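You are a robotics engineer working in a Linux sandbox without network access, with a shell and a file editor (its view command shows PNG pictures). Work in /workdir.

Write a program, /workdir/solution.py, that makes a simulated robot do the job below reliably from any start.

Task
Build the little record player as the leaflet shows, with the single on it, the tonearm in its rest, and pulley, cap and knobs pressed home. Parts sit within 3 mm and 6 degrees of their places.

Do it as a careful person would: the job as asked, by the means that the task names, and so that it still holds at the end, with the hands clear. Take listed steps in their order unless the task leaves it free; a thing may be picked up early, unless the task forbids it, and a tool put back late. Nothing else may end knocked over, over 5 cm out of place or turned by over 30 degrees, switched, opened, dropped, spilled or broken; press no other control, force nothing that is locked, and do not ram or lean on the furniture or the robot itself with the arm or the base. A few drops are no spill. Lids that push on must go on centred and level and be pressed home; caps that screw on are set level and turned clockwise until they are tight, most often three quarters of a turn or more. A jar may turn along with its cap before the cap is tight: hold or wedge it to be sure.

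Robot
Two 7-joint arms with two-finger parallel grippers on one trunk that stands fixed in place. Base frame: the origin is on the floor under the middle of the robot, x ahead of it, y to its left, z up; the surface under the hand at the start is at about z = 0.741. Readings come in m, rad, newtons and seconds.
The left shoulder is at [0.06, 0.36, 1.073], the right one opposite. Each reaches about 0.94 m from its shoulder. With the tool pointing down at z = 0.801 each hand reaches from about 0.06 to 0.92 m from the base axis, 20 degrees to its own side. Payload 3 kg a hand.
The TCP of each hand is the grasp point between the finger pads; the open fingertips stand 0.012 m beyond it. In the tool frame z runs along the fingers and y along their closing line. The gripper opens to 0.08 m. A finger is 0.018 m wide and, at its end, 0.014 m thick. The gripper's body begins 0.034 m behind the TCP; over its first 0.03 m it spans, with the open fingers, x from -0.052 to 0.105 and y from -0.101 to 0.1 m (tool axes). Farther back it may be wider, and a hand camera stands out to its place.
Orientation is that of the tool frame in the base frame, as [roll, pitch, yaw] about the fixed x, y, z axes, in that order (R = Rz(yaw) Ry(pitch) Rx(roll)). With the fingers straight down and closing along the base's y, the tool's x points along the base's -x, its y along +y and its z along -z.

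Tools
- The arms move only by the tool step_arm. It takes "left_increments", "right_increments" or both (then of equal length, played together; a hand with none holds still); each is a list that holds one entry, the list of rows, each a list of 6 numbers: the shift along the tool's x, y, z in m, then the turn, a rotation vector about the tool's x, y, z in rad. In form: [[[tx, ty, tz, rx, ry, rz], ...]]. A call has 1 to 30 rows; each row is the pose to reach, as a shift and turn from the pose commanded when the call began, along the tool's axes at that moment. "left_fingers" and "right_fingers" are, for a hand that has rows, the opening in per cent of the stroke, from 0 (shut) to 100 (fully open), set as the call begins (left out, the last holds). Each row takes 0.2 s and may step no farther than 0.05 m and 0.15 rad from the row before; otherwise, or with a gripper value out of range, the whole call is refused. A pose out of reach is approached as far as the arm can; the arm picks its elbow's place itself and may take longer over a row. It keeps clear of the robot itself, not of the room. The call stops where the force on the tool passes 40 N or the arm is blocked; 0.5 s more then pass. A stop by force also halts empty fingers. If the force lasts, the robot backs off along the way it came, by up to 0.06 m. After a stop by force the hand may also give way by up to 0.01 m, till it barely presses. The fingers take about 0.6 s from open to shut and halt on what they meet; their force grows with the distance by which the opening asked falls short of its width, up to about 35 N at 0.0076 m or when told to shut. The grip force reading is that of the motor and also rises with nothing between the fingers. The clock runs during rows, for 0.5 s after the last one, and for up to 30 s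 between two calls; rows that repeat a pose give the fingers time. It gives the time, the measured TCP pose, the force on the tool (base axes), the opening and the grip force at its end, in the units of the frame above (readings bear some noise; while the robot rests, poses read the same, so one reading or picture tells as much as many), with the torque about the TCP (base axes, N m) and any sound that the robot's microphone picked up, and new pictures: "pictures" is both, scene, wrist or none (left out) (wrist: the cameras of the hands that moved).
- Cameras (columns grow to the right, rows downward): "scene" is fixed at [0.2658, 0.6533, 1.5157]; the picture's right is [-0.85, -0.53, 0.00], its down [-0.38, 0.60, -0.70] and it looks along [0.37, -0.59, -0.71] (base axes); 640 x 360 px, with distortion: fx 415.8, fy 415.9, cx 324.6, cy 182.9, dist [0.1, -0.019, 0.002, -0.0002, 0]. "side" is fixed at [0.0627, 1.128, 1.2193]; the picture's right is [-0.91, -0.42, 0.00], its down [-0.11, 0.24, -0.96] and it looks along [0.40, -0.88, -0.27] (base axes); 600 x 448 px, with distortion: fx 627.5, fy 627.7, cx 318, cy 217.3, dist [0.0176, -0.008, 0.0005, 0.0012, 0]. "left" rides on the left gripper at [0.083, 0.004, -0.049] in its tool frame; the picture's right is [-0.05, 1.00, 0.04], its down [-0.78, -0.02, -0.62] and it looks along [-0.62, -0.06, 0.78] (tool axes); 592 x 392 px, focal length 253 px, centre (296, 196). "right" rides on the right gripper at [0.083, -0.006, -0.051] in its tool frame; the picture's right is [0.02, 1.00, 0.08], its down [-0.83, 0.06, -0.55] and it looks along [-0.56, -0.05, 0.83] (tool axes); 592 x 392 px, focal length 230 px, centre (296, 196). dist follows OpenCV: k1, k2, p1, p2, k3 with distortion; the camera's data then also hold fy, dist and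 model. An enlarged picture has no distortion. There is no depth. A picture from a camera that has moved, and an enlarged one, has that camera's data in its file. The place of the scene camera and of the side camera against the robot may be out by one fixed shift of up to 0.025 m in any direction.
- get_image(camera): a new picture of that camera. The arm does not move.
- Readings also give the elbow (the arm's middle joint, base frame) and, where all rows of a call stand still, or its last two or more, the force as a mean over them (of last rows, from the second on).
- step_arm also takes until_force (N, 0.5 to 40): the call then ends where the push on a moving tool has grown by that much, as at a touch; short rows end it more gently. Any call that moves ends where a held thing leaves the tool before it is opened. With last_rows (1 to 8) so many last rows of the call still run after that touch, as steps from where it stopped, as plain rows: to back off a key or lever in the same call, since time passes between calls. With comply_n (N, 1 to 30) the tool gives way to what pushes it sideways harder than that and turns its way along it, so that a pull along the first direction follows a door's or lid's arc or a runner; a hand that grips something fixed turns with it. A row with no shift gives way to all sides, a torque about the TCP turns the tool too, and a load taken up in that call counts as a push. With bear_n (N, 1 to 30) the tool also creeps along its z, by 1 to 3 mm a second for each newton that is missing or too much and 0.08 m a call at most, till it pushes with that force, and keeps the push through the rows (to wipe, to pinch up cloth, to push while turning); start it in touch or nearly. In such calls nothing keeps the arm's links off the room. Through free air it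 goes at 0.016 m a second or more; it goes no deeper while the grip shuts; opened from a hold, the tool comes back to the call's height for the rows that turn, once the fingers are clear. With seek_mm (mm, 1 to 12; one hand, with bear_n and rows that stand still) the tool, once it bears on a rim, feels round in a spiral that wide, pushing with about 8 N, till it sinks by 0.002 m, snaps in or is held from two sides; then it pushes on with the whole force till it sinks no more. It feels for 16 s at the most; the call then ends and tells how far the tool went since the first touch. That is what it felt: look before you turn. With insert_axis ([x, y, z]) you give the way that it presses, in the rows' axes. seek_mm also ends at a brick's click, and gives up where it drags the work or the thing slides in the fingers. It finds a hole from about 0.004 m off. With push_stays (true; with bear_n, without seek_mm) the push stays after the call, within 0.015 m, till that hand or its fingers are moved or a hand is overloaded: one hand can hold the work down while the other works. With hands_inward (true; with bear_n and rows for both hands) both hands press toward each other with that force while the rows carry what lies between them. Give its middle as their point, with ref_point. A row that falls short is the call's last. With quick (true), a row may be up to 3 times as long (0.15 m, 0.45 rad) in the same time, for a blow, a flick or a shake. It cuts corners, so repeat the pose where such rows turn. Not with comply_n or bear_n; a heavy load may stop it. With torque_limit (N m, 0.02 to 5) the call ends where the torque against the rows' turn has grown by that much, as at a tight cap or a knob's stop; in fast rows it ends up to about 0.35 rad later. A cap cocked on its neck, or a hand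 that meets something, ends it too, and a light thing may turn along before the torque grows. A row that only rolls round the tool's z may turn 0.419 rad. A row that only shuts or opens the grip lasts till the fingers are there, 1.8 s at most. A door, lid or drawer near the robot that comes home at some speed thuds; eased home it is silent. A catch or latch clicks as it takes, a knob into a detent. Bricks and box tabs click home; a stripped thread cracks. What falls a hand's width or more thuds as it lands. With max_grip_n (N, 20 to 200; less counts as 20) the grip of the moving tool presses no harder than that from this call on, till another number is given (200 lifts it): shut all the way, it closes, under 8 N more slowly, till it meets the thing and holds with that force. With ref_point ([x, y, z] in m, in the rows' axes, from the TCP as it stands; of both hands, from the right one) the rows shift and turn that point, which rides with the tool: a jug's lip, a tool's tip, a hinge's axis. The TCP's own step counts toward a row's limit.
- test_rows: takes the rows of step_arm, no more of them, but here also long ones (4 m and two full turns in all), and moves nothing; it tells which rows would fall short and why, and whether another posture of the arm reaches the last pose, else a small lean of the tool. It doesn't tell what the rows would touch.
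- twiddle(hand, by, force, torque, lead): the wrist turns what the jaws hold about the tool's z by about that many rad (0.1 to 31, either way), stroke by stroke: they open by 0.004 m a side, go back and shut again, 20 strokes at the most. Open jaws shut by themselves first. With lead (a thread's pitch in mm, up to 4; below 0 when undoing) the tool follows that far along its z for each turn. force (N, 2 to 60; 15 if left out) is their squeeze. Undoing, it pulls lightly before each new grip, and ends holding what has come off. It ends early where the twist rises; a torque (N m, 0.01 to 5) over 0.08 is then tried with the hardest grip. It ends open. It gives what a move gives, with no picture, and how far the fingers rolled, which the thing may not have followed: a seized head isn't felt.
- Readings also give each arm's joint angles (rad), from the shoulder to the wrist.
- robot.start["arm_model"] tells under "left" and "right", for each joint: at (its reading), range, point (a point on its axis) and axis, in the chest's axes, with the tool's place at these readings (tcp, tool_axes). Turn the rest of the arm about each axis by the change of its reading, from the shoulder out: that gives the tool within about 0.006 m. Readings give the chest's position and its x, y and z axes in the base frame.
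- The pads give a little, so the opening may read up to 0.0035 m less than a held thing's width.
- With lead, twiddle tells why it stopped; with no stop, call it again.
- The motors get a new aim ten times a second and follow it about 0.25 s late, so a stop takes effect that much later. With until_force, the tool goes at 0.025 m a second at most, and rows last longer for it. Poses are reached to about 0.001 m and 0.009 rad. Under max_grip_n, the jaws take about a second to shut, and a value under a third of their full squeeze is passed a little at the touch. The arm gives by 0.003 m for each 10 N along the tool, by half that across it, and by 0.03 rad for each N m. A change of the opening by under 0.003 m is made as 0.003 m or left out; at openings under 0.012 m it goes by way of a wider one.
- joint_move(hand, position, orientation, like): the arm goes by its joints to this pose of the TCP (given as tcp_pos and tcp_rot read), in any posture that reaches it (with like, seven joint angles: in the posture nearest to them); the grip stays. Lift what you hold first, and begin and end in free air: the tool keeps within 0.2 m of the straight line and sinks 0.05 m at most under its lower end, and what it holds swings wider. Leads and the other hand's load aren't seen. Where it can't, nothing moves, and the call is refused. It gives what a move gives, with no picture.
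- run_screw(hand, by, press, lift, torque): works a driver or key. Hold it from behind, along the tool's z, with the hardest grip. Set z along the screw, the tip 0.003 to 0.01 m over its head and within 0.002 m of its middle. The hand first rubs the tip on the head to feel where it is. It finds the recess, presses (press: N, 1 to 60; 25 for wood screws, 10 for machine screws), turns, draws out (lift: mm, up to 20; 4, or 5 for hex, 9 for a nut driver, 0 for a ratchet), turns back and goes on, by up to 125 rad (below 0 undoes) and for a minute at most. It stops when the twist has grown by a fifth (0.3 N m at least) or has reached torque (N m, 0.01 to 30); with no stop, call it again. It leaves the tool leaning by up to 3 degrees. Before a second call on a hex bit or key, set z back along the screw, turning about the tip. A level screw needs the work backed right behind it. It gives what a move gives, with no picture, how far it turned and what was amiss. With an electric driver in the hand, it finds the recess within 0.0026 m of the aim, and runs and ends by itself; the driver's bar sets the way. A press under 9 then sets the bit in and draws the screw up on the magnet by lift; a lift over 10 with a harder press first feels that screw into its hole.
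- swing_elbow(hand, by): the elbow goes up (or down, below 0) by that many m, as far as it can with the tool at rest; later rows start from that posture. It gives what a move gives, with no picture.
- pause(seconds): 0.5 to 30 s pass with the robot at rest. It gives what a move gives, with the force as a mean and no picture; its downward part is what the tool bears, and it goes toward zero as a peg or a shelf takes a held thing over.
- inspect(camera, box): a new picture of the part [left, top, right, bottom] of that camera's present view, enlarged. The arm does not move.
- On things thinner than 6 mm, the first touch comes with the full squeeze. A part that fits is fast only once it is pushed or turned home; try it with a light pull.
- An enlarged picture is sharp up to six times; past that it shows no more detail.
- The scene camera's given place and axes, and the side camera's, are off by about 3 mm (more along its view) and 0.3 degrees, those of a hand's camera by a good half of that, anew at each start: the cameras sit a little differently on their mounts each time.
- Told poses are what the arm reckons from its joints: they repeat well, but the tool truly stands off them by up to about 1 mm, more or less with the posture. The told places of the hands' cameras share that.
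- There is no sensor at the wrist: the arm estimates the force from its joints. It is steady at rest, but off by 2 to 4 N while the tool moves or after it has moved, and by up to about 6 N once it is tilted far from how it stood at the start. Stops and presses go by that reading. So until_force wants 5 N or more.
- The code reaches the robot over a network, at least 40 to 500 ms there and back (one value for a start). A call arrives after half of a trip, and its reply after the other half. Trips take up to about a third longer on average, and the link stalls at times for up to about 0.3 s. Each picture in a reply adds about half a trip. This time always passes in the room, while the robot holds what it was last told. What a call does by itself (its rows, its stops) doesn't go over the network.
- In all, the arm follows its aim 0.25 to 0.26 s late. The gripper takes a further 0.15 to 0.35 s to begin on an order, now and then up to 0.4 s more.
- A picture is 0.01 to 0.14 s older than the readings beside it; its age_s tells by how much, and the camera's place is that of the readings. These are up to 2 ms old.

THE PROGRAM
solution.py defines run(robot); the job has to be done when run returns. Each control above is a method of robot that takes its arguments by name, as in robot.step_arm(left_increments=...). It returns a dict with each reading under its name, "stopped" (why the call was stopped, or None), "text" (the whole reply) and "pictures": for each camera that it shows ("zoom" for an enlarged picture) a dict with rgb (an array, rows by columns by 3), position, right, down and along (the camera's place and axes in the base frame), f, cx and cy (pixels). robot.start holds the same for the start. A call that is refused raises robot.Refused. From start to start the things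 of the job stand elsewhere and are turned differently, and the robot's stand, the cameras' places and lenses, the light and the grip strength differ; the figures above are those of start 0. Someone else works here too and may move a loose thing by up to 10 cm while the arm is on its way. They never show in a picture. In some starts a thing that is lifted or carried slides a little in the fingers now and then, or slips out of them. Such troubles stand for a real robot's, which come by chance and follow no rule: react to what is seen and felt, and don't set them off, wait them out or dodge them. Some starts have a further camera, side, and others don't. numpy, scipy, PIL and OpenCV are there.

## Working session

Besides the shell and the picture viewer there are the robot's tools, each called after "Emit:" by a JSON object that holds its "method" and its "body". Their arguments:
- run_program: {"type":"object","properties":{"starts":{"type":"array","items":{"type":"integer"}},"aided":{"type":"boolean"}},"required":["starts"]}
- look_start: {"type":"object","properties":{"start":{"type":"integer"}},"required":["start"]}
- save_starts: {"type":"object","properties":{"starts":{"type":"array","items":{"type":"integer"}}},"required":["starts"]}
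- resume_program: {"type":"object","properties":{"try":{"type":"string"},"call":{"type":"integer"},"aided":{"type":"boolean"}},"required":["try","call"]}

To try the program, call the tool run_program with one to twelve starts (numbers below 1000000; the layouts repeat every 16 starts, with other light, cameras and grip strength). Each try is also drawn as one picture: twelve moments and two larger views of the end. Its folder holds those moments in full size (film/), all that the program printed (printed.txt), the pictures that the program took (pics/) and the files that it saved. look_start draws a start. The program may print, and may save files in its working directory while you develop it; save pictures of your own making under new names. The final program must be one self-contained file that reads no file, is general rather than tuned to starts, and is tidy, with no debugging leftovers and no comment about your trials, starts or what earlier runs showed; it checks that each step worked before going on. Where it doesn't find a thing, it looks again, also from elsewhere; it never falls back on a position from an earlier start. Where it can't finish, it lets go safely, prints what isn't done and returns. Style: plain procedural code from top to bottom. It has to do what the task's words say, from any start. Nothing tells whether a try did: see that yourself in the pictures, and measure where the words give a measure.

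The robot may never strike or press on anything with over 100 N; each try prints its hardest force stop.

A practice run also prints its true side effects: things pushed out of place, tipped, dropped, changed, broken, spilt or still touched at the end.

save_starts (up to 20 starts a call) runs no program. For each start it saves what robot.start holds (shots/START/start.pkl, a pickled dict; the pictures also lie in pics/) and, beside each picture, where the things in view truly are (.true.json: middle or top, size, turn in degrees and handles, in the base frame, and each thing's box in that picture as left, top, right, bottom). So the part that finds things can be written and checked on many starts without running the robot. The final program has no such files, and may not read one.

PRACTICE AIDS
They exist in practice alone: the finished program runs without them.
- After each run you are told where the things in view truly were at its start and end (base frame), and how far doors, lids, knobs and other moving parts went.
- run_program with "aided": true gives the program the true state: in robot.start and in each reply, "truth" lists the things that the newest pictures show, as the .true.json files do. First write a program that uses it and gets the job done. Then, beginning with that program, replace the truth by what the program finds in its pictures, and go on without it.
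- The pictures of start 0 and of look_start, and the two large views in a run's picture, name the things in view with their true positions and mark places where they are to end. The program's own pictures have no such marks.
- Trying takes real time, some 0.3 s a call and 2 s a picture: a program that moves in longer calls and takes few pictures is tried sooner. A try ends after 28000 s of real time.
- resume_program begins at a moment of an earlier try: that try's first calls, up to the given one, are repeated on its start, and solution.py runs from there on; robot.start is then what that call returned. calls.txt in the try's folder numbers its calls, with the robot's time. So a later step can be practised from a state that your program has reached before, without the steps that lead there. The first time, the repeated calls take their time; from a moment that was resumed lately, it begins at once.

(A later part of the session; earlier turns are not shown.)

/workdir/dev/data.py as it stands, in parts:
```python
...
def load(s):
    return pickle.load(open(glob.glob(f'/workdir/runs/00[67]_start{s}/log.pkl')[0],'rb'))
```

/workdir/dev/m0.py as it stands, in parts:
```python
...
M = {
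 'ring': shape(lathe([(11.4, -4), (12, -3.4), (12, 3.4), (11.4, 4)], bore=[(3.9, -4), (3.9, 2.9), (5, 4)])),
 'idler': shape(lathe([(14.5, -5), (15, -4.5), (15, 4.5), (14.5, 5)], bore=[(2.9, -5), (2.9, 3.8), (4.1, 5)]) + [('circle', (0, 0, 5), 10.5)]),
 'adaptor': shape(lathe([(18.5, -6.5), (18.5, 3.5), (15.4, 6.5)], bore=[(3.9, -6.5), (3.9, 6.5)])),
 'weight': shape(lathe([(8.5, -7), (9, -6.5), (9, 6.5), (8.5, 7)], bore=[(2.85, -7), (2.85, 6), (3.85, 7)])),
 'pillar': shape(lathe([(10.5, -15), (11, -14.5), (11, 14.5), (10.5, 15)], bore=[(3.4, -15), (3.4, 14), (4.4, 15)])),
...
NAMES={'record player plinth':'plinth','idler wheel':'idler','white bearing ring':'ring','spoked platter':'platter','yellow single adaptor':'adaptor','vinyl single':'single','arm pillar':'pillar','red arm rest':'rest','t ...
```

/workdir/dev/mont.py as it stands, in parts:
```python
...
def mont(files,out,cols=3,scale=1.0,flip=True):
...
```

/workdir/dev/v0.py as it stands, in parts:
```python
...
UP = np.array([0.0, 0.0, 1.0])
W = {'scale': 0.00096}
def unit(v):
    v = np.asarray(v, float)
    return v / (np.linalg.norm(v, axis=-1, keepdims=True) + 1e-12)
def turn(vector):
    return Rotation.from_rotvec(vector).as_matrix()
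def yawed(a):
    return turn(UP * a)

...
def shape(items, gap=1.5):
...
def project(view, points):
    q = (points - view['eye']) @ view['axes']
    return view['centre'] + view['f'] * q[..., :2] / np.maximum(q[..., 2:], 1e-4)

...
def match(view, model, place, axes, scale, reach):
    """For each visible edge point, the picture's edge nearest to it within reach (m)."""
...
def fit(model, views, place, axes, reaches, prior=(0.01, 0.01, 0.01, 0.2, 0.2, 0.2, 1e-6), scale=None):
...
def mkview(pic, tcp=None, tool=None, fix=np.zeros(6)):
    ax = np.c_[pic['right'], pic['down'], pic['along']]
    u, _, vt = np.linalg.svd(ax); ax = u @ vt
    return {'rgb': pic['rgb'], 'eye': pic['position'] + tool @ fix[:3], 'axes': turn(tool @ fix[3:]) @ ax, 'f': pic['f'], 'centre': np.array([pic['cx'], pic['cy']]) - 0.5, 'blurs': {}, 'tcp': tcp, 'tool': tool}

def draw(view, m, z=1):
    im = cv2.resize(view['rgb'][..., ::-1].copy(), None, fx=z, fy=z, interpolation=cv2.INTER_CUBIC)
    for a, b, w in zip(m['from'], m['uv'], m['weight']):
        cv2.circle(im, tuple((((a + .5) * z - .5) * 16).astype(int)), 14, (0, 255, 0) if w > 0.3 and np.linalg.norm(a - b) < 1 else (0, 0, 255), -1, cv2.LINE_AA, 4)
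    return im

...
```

```bash
cd /workdir; cat dev/m0.py; cat dev/data.py; cat dev/meas1.py; cat dev/mont.py; cat solution.py
```

```text
from v0 import *
M = {
 'ring': shape(lathe([(11.4, -4), (12, -3.4), (12, 3.4), (11.4, 4)], bore=[(3.9, -4), (3.9, 2.9), (5, 4)])),
 'idler': shape(lathe([(14.5, -5), (15, -4.5), (15, 4.5), (14.5, 5)], bore=[(2.9, -5), (2.9, 3.8), (4.1, 5)]) + [('circle', (0, 0, 5), 10.5)]),
 'adaptor': shape(lathe([(18.5, -6.5), (18.5, 3.5), (15.4, 6.5)], bore=[(3.9, -6.5), (3.9, 6.5)])),
 'weight': shape(lathe([(8.5, -7), (9, -6.5), (9, 6.5), (8.5, 7)], bore=[(2.85, -7), (2.85, 6), (3.85, 7)])),
 'pillar': shape(lathe([(10.5, -15), (11, -14.5), (11, 14.5), (10.5, 15)], bore=[(3.4, -15), (3.4, 14), (4.4, 15)])),
 'knob': shape(lathe([(10.8, -8), (10.8, 7), (10, 8)]) + [('circle', (0, 0, 8.3), 7.8)]),
 'cap': shape(lathe([(8, -8), (8, 5), (5, 8)]) + [('circle', (0, 0, 3), 8)]),
 'pulley': shape(lathe([(6.3, -9.5), (7, -8.8), (7, 8.8), (6.3, 9.5)], bore=[(3.2, -9.5), (2.1, -8.5), (2.1, 2.5)]) + [('circle', (0, 0, 2.5), 7)]),
 'rest': shape([('box', (-9, -6, -20), (9, 6, 13)), ('box', (-9, -6, 13), (-5.5, 6, 19)), ('box', (5.5, -6, 13), (9, 6, 19))]
    + [e for prof in [[(-9, -20), (9, -20), (9, 20), (7, 20), (4.5, 16), (4.5, 13), (-4.5, 13), (-4.5, 16), (-7, 20), (-9, 20)]] for e in polygon([(x, -6, z) for x, z in prof]) + polygon([(x, 6, z) for x, z in prof]) + [('line', (x, -6, z), (x, 6, z)) for x, z in prof]]),
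 'single': shape(lathe([(87.5, -1), (87.5, 1)], bore=[(19.1, -1), (19.1, 1)]) + [('circle', (0, 0, 1), 44)], 3),
 'platter': shape(lathe([(85, -8), (85, 8)], bore=[(78, -8), (78, 8)])[:-1][:2] + [('circle', (0, 0, -8), 78), ('circle', (0, 0, 8), 78)] + lathe([(13, -8), (13, 8)], bore=[(3.9, -8), (3.9, 8)]) + [e for k in range(3) for e in spun(rect(13, -5, 78, 5, -2)[::2], k * 2.0944)], 3),
 'plinth': shape(rect(-140, -105, 140, 105, 0) + [('circle', (-40, 0, 0), 26)] + pin((-40, 0), 3.5, 39, tip=1.9) + pin((106, 66), 3, 53, tip=1.2) + pin((32, 72), 2.5, 21, (6, 8), 1) + pin((54.6, 74.7), 2, 14, (4.5, 3), 0.9)
    + pin((52, -86), 3, 13, (5.5, 2), 1.2) + pin((-120, -86), 3, 13, (5.5, 2), 1.2) + block((93.5, -33.5, 0), (118.5, -14.5, 9)) + rect(96.5, -30.5, 115.5, -17.5, 9), 1.5),
 'tonearm': shape(lathe([(9.5, -7), (9.5, 7)], bore=[(3.4, -7), (3.4, 7)]) + lathe([(9, -3), (9, 3), (2.5, 3), (2.5, 14), (1.5, 15)], (0, 33)) + [('cone', (0, -127, 0), (0, -9.5, 0), 3, 3), ('cone', (0, 9.5, 0), (0, 24, 0), 3, 3)] + block((-7.5, -155, -1), (7.5, -127, 3)) + rect(7.5, -146.5, 19.5, -142.5, 3)[:3]),
}
NAMES={'record player plinth':'plinth','idler wheel':'idler','white bearing ring':'ring','spoked platter':'platter','yellow single adaptor':'adaptor','vinyl single':'single','arm pillar':'pillar','red arm rest':'rest','tonearm':'tonearm','brass counterweight':'weight','motor pulley':'pulley','steel pivot cap':'cap','cream knob':'knob','record player leaflet':'leaflet','record player project board':'board'}
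import pickle,glob
def load(s):
    return pickle.load(open(glob.glob(f'/workdir/runs/00[67]_start{s}/log.pkl')[0],'rb'))
import pickle,sys
from m0 import *
from mont import mont
L=pickle.load(open('runs/005_start0/log.pkl','rb'))
W['scale']=0.000941
def report(model,recs):
    # recs: list of (view,m,place,axes,scale): solve per-edge offsets
    for k,it in enumerate(model['items']):
        A=[];b=[];w=[]
        for v,m,c,R,s in recs:
            i=m['ids']==k
            if not i.any(): continue
            p=m['p'][i]; f=lambda q:(project(v,c+s*q@R.T)*m['normal'][i]).sum(1)
            if it[0]=='line': D=[np.eye(3)[j]+0*p for j in range(3)]
            else:
                ax=UP if it[0]=='circle' else unit(np.subtract(it[2],it[1]))
                rad=p-np.array(it[1]); rad=unit(rad-np.outer(rad@ax,ax)); D=[np.eye(3)[j]+0*p for j in range(3)]+[rad]
            A.append(np.stack([(f(p+0.01*d)-f(p))/0.01 for d in D],1)); b.append((m['uv'][i]*m['normal'][i]).sum(1)-f(p)); w.append(m['weight'][i])
        if not A: continue
        A=np.vstack(A);b=np.concatenate(b);w=np.concatenate(w); x=np.zeros(A.shape[1])
        for _ in range(15):
            ww=w/(1+((b-A@x)/0.7)**2); x=np.linalg.solve(A.T*ww@A+np.eye(len(x))*8,A.T@(ww*b))
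        if len(b)>15: print(k,it[0],*[np.round(z,1).tolist() for z in it[1:]],'n',len(b),'good %.2f'%((w*(abs(b-A@x)<1)).mean()),x.round(2))
if __name__=='__main__':
  ims=[]
  for name,tags,c,R in(('plinth',('spindle','pivot','idler','socket','tone','volume'),np.array([0.6243,-0.0427,0.794]),yawed(np.radians(-89.8))),('tonearm',('head','tail'),np.array([0.4759,-0.0618,0.7715]),yawed(np.radians(-179.8)))):
    V=[mkview(l[3],*l[2],np.r_[-0.00015,-0.00043,-0.00028,0,-0.0009,0.0005]) for l in L if l[0] in tags]
    c,R,s,f=fit(M[name],V,c,R,[0.0012,0.001,0.0006],(.01,.01,.01,.02,.02,.02,.01 if name=='plinth' else 1e-6)); print(c,Rotation.from_matrix(R).as_euler('xyz',degrees=True),s)
    recs=[]
    for v in V:
        c1,R1,s1,f=fit(M[name],[v],c,R,[0.0008,0.0008],(.0001,.0001,.0001,1e-5,1e-5,1e-5,1e-6),s); m=match(v,M[name],c1,R1,s1,0.0008); recs.append((v,m,c1,R1,s1))
    report(M[name],recs); ims+=[draw(r[0],r[1]) for r in (recs[:5] if name=='plinth' else recs[0:1]+recs[2:5])]
  mont(ims,'view/m.png',3,0.9)
import sys,cv2,glob,numpy as np
def mont(files,out,cols=3,scale=1.0,flip=True):
    ims=[]
    for f in files:
        im=cv2.imread(f) if isinstance(f,str) else f
        if flip: im=im[::-1,::-1].copy()
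        im=cv2.resize(im,(int(592*scale),int(392*scale)),interpolation=cv2.INTER_AREA)
        if isinstance(f,str): cv2.putText(im,f.split('/')[-1][:-4],(3,14),0,0.45,(0,255,255),1)
        ims.append(im)
    while len(ims)%cols: ims.append(np.zeros_like(ims[0]))
    cv2.imwrite(out,np.vstack([np.hstack(ims[i:i+cols]) for i in range(0,len(ims),cols)]))
if __name__=='__main__':
    a=sys.argv
    mont(a[5:],a[1],int(a[2]),float(a[3]),a[4]=='1')
import numpy as np, cv2, pickle, time
from scipy.spatial.transform import Rotation as Rot

S = {}
def note(r):
    S['r'] = r
    return r
def pose(h):
    r = S['r']
    return np.array(r[h+'_tcp_pos']), Rot.from_euler('xyz', r[h+'_tcp_rot']).as_matrix()
def down(yaw=0.0, lean=0.0):
    R0 = np.array([[-1,0,0],[0,1,0],[0,0,-1.0]])
    return Rot.from_euler('z', yaw).as_matrix() @ R0 @ Rot.from_euler('y', lean).as_matrix()
def go(robot, h, p, R, step=0.04, **kw):
    for it in range(6):
        p0, R0 = S['cmd'][h]
        d = R0.T @ (np.array(p)-p0); w = Rot.from_matrix(R0.T@R).as_rotvec()
        n = int(max(1, np.ceil(np.linalg.norm(d)/step), np.ceil(np.linalg.norm(w)/0.13)))
        m = min(n, 30)
        rows = [list(np.r_[d, w]*(i+1)/n) for i in range(m)]
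        a = {h+'_increments': [rows]}
        if 'fingers' in kw: a[h+'_fingers'] = kw.pop('fingers')
        r = note(robot.step_arm(**a, **kw))
        S['cmd'][h] = (p0+R0@d*m/n, R0@Rot.from_rotvec(w*m/n).as_matrix())
        if r['stopped']:
            print('stopped', r['stopped']); S['cmd'][h] = pose(h); break
        if m == n: break
    return r
def begin(robot):
    note(robot.start)
    S['cmd'] = {h: pose(h) for h in ('left','right')}
def proj(pic, P):
    q = np.array(P)-pic['position']
    return np.array([pic['cx']+pic['f']*(q@pic['right'])/(q@pic['along']), pic['cy']+pic['f']*(q@pic['down'])/(q@pic['along'])])
def camtool(robot,h):
    r=robot.start; p=r['pictures'][h]
    t=np.array(r[h+'_tcp_pos']); R=Rot.from_euler('xyz', r[h+'_tcp_rot']).as_matrix()
    return R.T@(p['position']-t), R.T@np.c_[p['right'],p['down'],p['along']], p['f']
def zoom(robot,h,P,z=6):
    c,Rc,f=camtool(robot,h); t,R=pose(h)
    q=(R@Rc).T@(np.array(P)-t-R@c)
    u=296+f*q[0]/q[2]; v=196+f*q[1]/q[2]
    w=592/z/2; hh=392/z/2
    u=np.clip(u,w,592-w); v=np.clip(v,hh,392-hh)
    return robot.inspect(camera=h,box=[int(u-w),int(v-hh),int(u+w),int(v+hh)])
def thing(r,name,k=0):
    return [t for t in r['truth'] if name in t['name']][k]
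def short(r,h):
    ex=[l for l in r['text'].split('\n') if not l.startswith(('left_','right_','chest','clock')) and 'joints allow' not in l]
    return f"{h} t={r['clock']} {r[h+'_tcp_pos']} F{r[h+'_wrist_force']} w={r[h+'_gripper_width']} g={r[h+'_finger_force']} {ex}"
def both(robot,dl,dr,n,**kw):
    a={}
    for h,d in(('left',dl),('right',dr)):
        R=pose(h)[1]; a[h+'_increments']=[[list(np.r_[R.T@np.array(d)*(0.5-0.5*np.cos(np.pi*(i+1)/n)),0,0,0]) for i in range(n)]]
    r=note(robot.step_arm(**a,**kw)); print(short(r,'left')); print('   ',r['right_tcp_pos'],r['right_wrist_force'], thing(r,'vinyl') if 'pictures' in kw else '')
    S['cmd']={h:pose(h) for h in('left','right')}
    return r
def run(robot):
    begin(robot)
    pl=thing(robot.start,'plinth'); z0=pl['foot_top_z'][0]; s=pl['size'][0]/0.29
    go(robot,'left',[0.45,0.3,1.05],down(0)); go(robot,'right',[0.45,-0.55,1.05],down(0))
    sg=thing(robot.start,'vinyl'); c=np.array(sg['centre'])
    az=np.arctan2(c[1]-0.36,c[0]-0.06); u=np.array([np.cos(az),np.sin(az),0])
    lean=0.5 if np.hypot(c[1]-0.36,c[0]-0.06)>0.9 else 0.2
    RL=down(az-np.pi,lean); RR=down(az+np.pi,-0.15)
    d=np.sqrt((0.0875*s)**2-0.03**2)
    pL=c-u*d-RL@[0.00875,0,0.004]; pR=c+u*d-RR@[-0.00875,0,0.004]
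    go(robot,'left',[0.5,0.1,1.0],down(az-1.5)); go(robot,'right',pR+u*0.008+[0,0,0.12],down(1.0),fingers=75)
    print(short(go(robot,'right',pR+u*0.008+[0,0,0.1],RR),'right'))
    print(short(go(robot,'left',pL-u*0.008+[0,0,0.1],RL,fingers=75),'left'),pL-u*0.008,S['r']['left_joint angles'])
    print(robot.test_rows(left_increments=[[[0,0,-0.05,0,0,0],[0.3,0,0,0,0,0],[0,0,0,0,0,2.0]]])['text'])
    print(robot.test_rows(left_increments=[[[0,0,-0.05,0,0,0]]]))
    both(robot,pL-u*0.008-pose('left')[0],pR+u*0.008-pose('right')[0],10)
    both(robot,pL-pose('left')[0],pR-pose('right')[0],4,pictures='both')
    both(robot,u*0.001,-u*0.001,2)
    both(robot,u*0.001,-u*0.001,2)
    both(robot,u*0.0005,-u*0.0005,2)
    both(robot,[0,0,0.09],[0,0,0.09],15,pictures='both')
    t=np.array(pl['centre'])+Rot.from_euler('z',pl['yaw'],degrees=True).apply([-0.04*s,0,0])-c; t[2]=0
    both(robot,t/2,t/2,20)
    both(robot,t/2,t/2,20,pictures='both')
    both(robot,[0,0,-0.06],[0,0,-0.06],10,pictures='both')
    both(robot,-u*0.01,u*0.01,4,pictures='scene')
    both(robot,[0,0,0.1],[0,0,0.1],5)
```

View /workdir/start0/pics/000_scene.png

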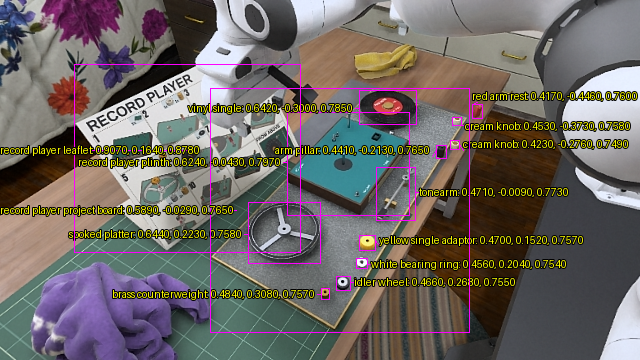

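View /workdir/view/leaf.png

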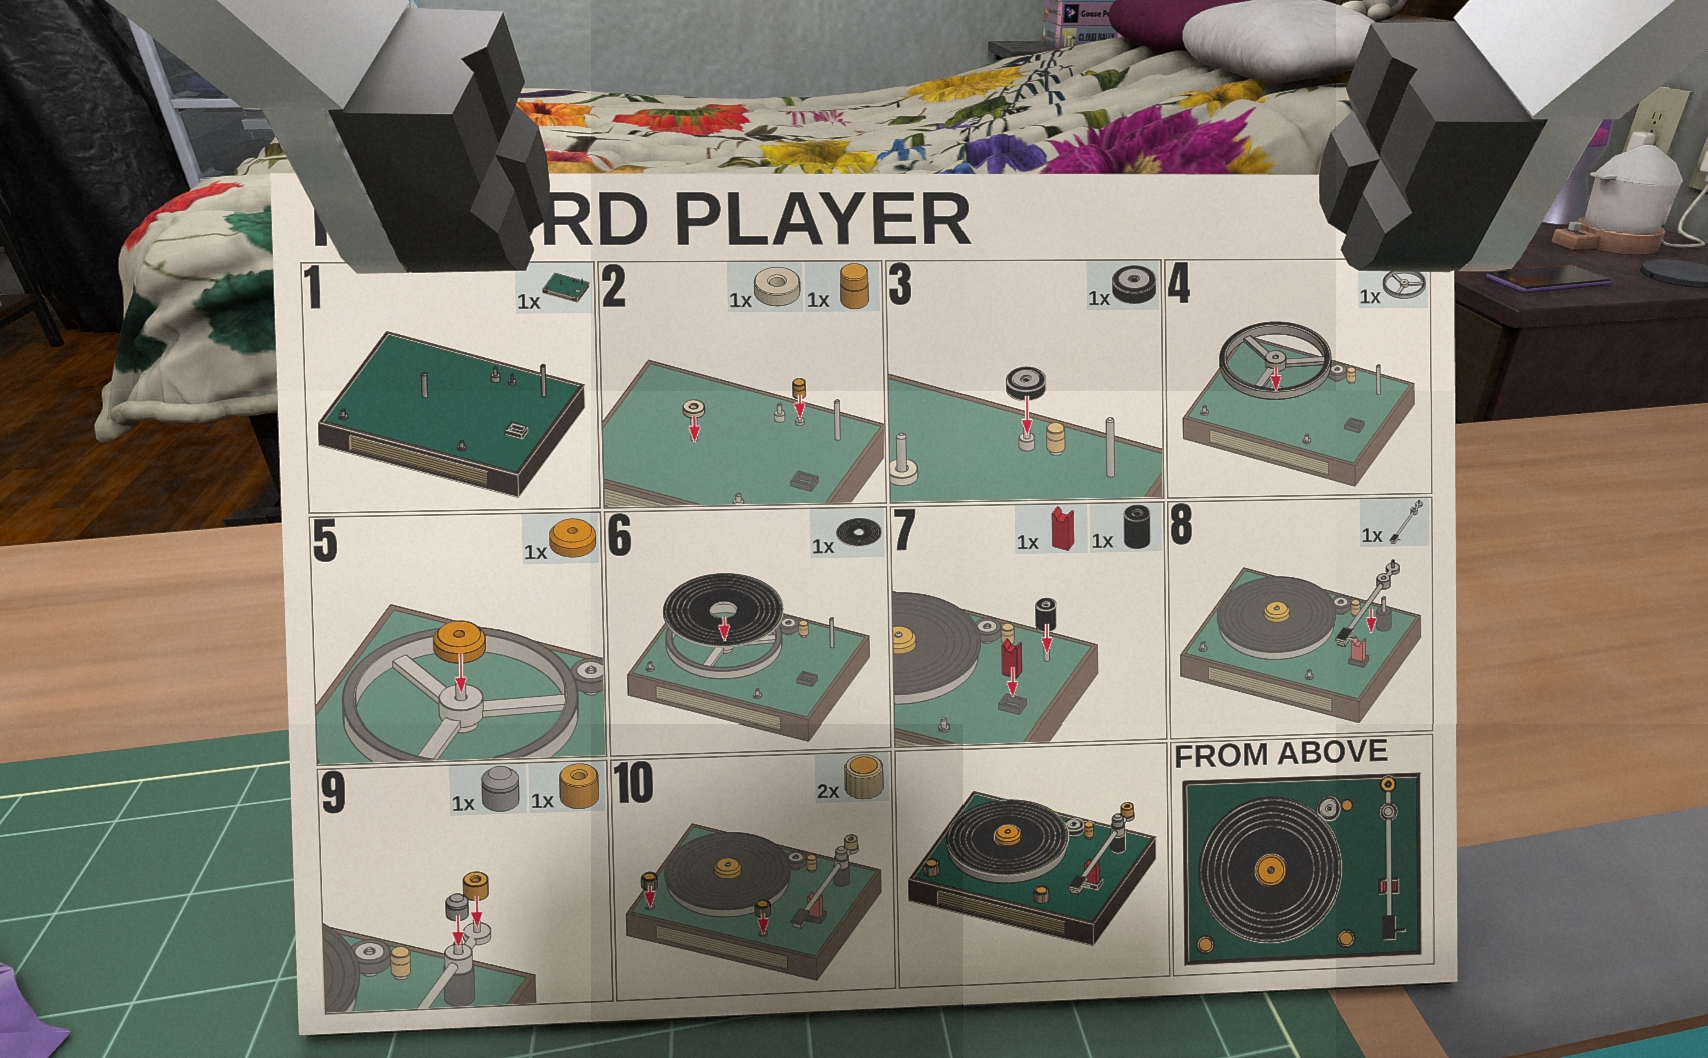

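```bash
cd /workdir; ls shots/0 shots/0/pics; python -c "
import json
for t in json.load(open('shots/0/pics/000_scene.true.json')): print(t)
" | cut -c1-420; python - <<'E'
import pickle
s=pickle.load(open('shots/0/start.pkl','rb'))
print(s.keys()); print(s['arm_model']['left']); 
E
cat dev/short.py
```

```text
shots/0:
pics
start.pkl

shots/0/pics:
000_left.json
000_left.png
000_left.true.json
000_right.json
000_right.png
000_right.true.json
000_scene.json
000_scene.png
000_scene.true.json
000_side.json
000_side.png
000_side.true.json
time_s
things
dict_keys(['stopped', 'text', 'clock', 'left_tcp_pos', 'left_tcp_rot', 'left_wrist_force', 'left_moment', 'left_gripper_width', 'left_finger_force', 'left_joint angles', 'left_elbow', 'right_tcp_pos', 'right_tcp_rot', 'right_wrist_force', 'right_moment', 'right_gripper_width', 'right_finger_force', 'right_joint angles', 'right_elbow', 'chest position', 'chest axes', 'pictures', 'arm_model'])
{'at': [0.12357, 0.17436, 0.08866, 1.80729, -0.01658, 1.16239, 0.22148], 'range': [[-2.86234, 2.86234], [-1.72788, 1.72788], [-2.86234, 2.86234], [0.10472, 3.03687], [-2.86234, 2.86234], [-0.57596, 3.12414], [-3.64774, 2.07694]], 'point': [[0.06, 0.36, 0.0], [0.06, 0.36, 0.0], [0.1144, 0.3532, 0.3112], [0.1938, 0.336, 0.2969], [0.5701, 0.2543, 0.2194], [0.5701, 0.2543, 0.2194], [0.6558, 0.2353, 0.1123]], 'axis': [[0.0, 0.0, -1.0], [0.1233, 0.9924, 0.0], [-0.1722, 0.0214, -0.9848], [0.2093, 0.9777, -0.0154], [-0.8954, 0.1979, 0.3988], [0.2158, 0.9764, -0.0001], [0.0017, -0.0003, 1.0]], 'slides': [False, False, False, False, False, False, False], 'tcp': [0.6557, 0.2353, 0.0123], 'tool_axes': [[-1.0, -0.004, 0.0017], [-0.004, 1.0, 0.0003], [-0.0017, 0.0003, -1.0]]}
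import json,sys,pickle
short={'record player plinth':'plinth','idler wheel':'idler','white bearing ring':'ring','spoked platter':'platter','yellow single adaptor':'adaptor','vinyl single':'single','arm pillar':'pillar','red arm rest':'rest','tonearm':'arm','brass counterweight':'cw','motor pulley':'pulley','steel pivot cap':'cap','cream knob':'knob','record player leaflet':'leaflet','record player project board':'board'}
for s in sys.argv[1:]:
    t=json.load(open(f'shots/{s}/pics/000_scene.true.json'))['things']
    d=pickle.load(open(f'shots/{s}/start.pkl','rb'))
    print('start',s,d['left_tcp_pos'],list(d['pictures']))
    o=[]
    for x in t:
        if 'size' not in x: continue
        o.append('%s(%.3f,%.3f,%.3f y%d%s)'%(short.get(x['name'],x['name']),x['centre'][0],x['centre'][1],x['foot_top_z'][0],x['yaw'],' T%d'%x['tilt'] if x['tilt'] else '')+(str(x['size']) if 'plinth' in x['name'] else ''))
    print('  ',' '.join(o))
```

```bash
cd /workdir; python - <<'E'
import sys; sys.path.insert(0,'dev')
from data import load
from mont import mont
T,L=load(97)
for t in T: print(t)
print([(l[0][:6],l[1][0]) for l in L])
ims=[l[3]['rgb'][...,::-1] for l in L if l[0] not in('over','survey','pads','plinth')]
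mont(ims,'view/m.png',6,0.55)
E
```

```text
{'name': 'record player plinth', 'centre': [0.621, 0.137, 0.803], 'size': [0.286, 0.217, 0.098], 'yaw': -88.0, 'tilt': 0, 'foot_top_z': [0.754, 0.852]}
{'name': 'idler wheel', 'centre': [0.383, 0.359, 0.759], 'size': [0.03, 0.03, 0.01], 'yaw': 90.0, 'tilt': 0, 'foot_top_z': [0.754, 0.763]}
{'name': 'white bearing ring', 'centre': [0.432, 0.46, 0.758], 'size': [0.024, 0.023, 0.008], 'yaw': 5.0, 'tilt': 0, 'foot_top_z': [0.754, 0.761]}
{'name': 'spoked platter', 'centre': [0.547, 0.384, 0.761], 'size': [0.168, 0.168, 0.016], 'yaw': -71.0, 'tilt': 0, 'foot_top_z': [0.754, 0.769]}
{'name': 'yellow single adaptor', 'centre': [0.46, 0.294, 0.76], 'size': [0.037, 0.037, 0.013], 'yaw': 68.0, 'tilt': 0, 'foot_top_z': [0.754, 0.766]}
{'name': 'vinyl single', 'centre': [0.649, -0.159, 0.789], 'size': [0.173, 0.173, 0.002], 'yaw': 104.0, 'tilt': 0, 'foot_top_z': [0.788, 0.79]}
{'name': 'arm pillar', 'centre': [0.463, -0.24, 0.768], 'size': [0.022, 0.021, 0.03], 'yaw': -37.0, 'tilt': 0, 'foot_top_z': [0.754, 0.783]}
{'name': 'red arm rest', 'centre': [0.51, -0.207, 0.774], 'size': [0.018, 0.012, 0.04], 'yaw': 22.0, 'tilt': 0, 'foot_top_z': [0.754, 0.794]}
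{'name': 'tonearm', 'centre': [0.444, 0.13, 0.777], 'size': [0.03, 0.195, 0.024], 'yaw': -174.0, 'tilt': 0, 'foot_top_z': [0.765, 0.789]}
{'name': 'brass counterweight', 'centre': [0.68, -0.26, 0.76], 'size': [0.018, 0.017, 0.014], 'yaw': -10.0, 'tilt': 0, 'foot_top_z': [0.754, 0.767]}
{'name': 'motor pulley', 'centre': [0.383, 0.472, 0.76], 'size': [0.014, 0.014, 0.019], 'yaw': 83.0, 'tilt': 90, 'foot_top_z': [0.754, 0.767]}
{'name': 'steel pivot cap', 'centre': [0.439, -0.145, 0.761], 'size': [0.016, 0.016, 0.016], 'yaw': 81.0, 'tilt': 0, 'foot_top_z': [0.754, 0.769]}
{'name': 'cream knob', 'centre': [0.412, 0.055, 0.761], 'size': [0.022, 0.022, 0.016], 'yaw': -104.0, 'tilt': 0, 'foot_top_z': [0.754, 0.769]}
{'name': 'cream knob', 'centre': [0.448, -0.096, 0.761], 'size': [0.022, 0.022, 0.016], 'yaw': 106.0, 'tilt': 0, 'foot_top_z': [0.754, 0.769]}
{'name': 'record player project board', 'centre': [0.569, 0.121, 0.769], 'size': [0.81, 0.326, 0.05], 'yaw': -84.0, 'tilt': 0, 'foot_top_z': [0.744, 0.794]}
[('over', 'l'), ('survey', 'l'), ('survey', 'l'), ('survey', 'l'), ('pads', 'l'), ('survey', 'l'), ('survey', 'l'), ('pads', 'l'), ('survey', 'l'), ('survey', 'l'), ('survey', 'l'), ('plinth', 'l'), ('idler ', 'l'), ('idler ', 'l'), ('white ', 'l'), ('white ', 'l'), ('spoked', 'l'), ('spoked', 'l'), ('yellow', 'l'), ('yellow', 'l'), ('motor ', 'l'), ('motor ', 'l'), ('over', 'r'), ('survey', 'r'), ('survey', 'r'), ('survey', 'r'), ('pads', 'r'), ('survey', 'r'), ('survey', 'r'), ('pads', 'r'), ('survey', 'r'), ('survey', 'r'), ('survey', 'r'), ('plinth', 'r'), ('vinyl ', 'r'), ('vinyl ', 'r'), ('arm pi', 'r'), ('arm pi', 'r'), ('red ar', 'r'), ('red ar', 'r'), ('tonear', 'r'), ('tonear', 'r'), ('brass ', 'r'), ('brass ', 'r'), ('steel ', 'r'), ('steel ', 'r'), ('cream ',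 'r'), ('cream ', 'r'), ('cream ', 'r'), ('cream ', 'r')]
```

View /workdir/view/m.png

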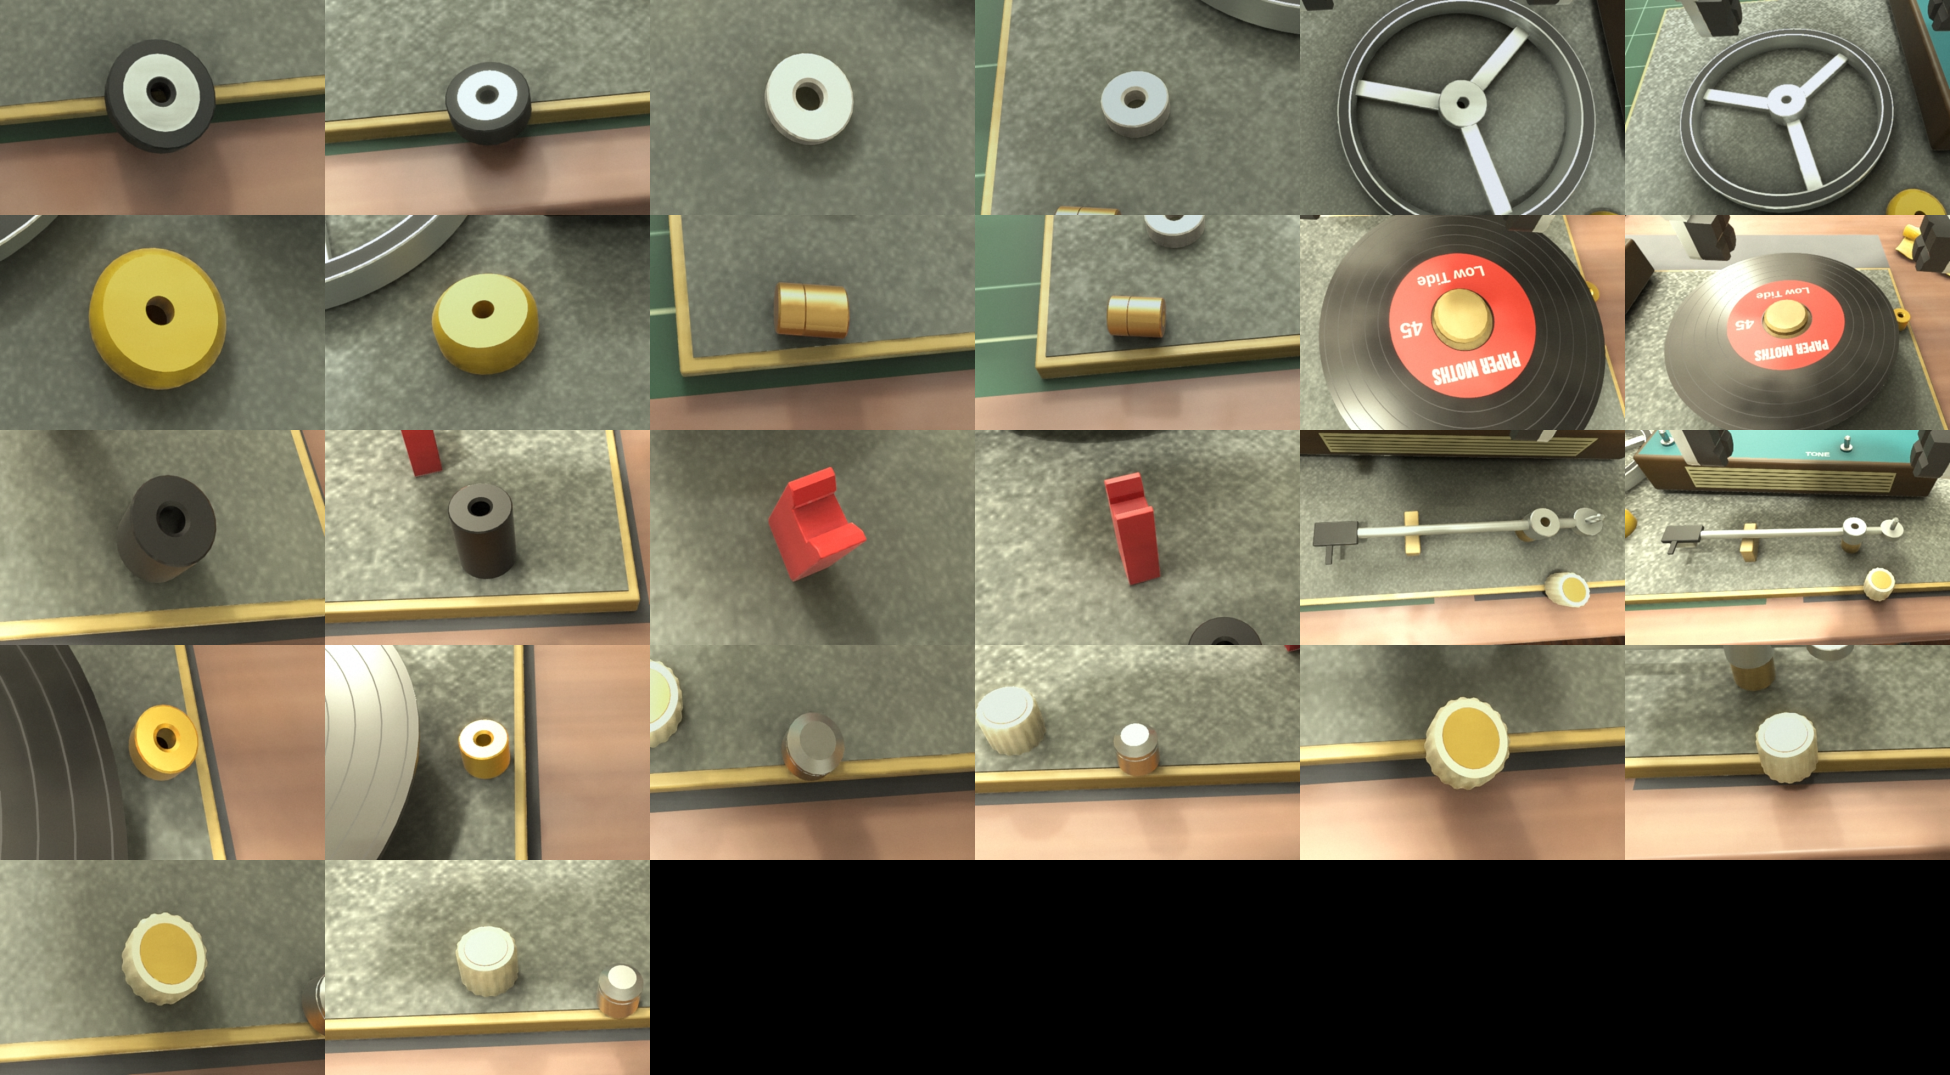

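```bash
cd /workdir; cat > dev/meas2.py <<'E'
import sys,pickle
from m0 import *
from data import load
from mont import mont
def report(model,recs):
    for k,it in enumerate(model['items']):
        A=[];b=[];w=[]
        for v,m,c,R,s in recs:
            i=m['ids']==k
            if not i.any(): continue
            p=m['p'][i]; f=lambda q:(project(v,c+s*q@R.T)*m['normal'][i]).sum(1)
            if it[0]=='line': D=[np.eye(3)[j]+0*p for j in range(3)]
            else:
                ax=UP if it[0]=='circle' else unit(np.subtract(it[2],it[1]))
                rad=p-np.array(it[1]); rad=unit(rad-np.outer(rad@ax,ax)); D=[np.eye(3)[j]+0*p for j in range(3)]+[rad]
            A.append(np.stack([(f(p+0.01*d)-f(p))/0.01 for d in D],1)); b.append((m['uv'][i]*m['normal'][i]).sum(1)-f(p)); w.append(m['weight'][i])
        if not A: continue
        A=np.vstack(A);b=np.concatenate(b);w=np.concatenate(w); x=np.zeros(A.shape[1])
        for _ in range(15):
            ww=w/(1+((b-A@x)/0.7)**2); x=np.linalg.solve(A.T*ww@A+np.eye(len(x))*8,A.T@(ww*b))
        if len(b)>60: print(' ',k,it[0],*[np.round(z,1).tolist() for z in it[1:]],'n',len(b),'good %.2f'%((w*(abs(b-A@x)<1)).mean()),x.round(2))
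if __name__=='__main__':
  kinds=sys.argv[1:]
  recs={k:[] for k in kinds}; ims=[]; offs={k:[] for k in kinds}
  for s in (97,100,101,102,103,104,105,108,109):
    T,L=load(s); sc=T[0]['size'][0]/290*0.5+[t for t in T if 'board' in t['name']][0]['size'][0]/820*0.5; W['scale']=sc
    for t in T:
        k=NAMES.get(t['name'])
        if k not in kinds or (t['tilt'] and k!='pulley'): continue
        c=np.array(t['centre']); R=yawed(np.radians(t['yaw']))
        if k=='plinth': c[2]=t['foot_top_z'][0]+46*sc
        V=[mkview(l[3],*l[2]) for l in L if l[0] in (t['name'],k)]
        if k=='knob': V=sorted(V,key=lambda v:np.linalg.norm(project(v,c)-[296,196]))[:2]
        if k=='tonearm': c=c+R@np.array([-5,56,-3])*sc
        c0=c.copy()
        cands=[R]
        if k=='pulley': cands=[yawed(a)@turn([0,np.pi/2,0]) for a in np.arange(12)*np.pi/6]
        if k=='platter': cands=[yawed(a) for a in np.arange(8)*np.pi/12]
        best=None
        for R in cands:
            o=fit(M[k],V,c,R,[0.003,0.002,0.001,0.0008],(.01,.01,.002,.005,.005,.3,1e-6))
            q=np.mean([(m['weight']*(abs(m['shift'])<1.2)).mean() for v,m in o[3]])
            if best is None or q>best[0]: best=(q,o)
        c,R,_,f=best[1]; offs[k].append(R.T@(c-c0)*1000)
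        for v in V:
            c1,R1,s1,f=fit(M[k],[v],c,R,[0.0008,0.0008],(.001,.001,.0001,1e-3,1e-3,1e-2,1e-6)); m=match(v,M[k],c1,R1,s1,0.0008); v['blurs']={}
            if m: recs[k].append((v,m,c1,R1,s1))
            if s==97 and m: ims.append(draw(v,m))
  for k in kinds:
    print(k,np.median(offs[k],0).round(2)); report(M[k],recs[k])
  mont(ims,'view/m.png',min(6,len(ims)) if len(ims)>8 else 2 if len(ims)<5 else 3,0.55 if len(ims)>8 else 1)
E
time PYTHONPATH=dev python dev/meas2.py ring idler adaptor weight pillar knob cap pulley rest
```

```text
Traceback (most recent call last):
  File "/workdir/dev/meas2.py", line 2, in <module>
    from m0 import *
  File "/workdir/dev/m0.py", line 1, in <module>
    from v0 import *
  File "/workdir/dev/v0.py", line 1, in <module>
    import numpy as np, cv2
ModuleNotFoundError: No module named 'cv2'

real	0m0.092s
user	0m0.147s
sys	0m0.004s
```

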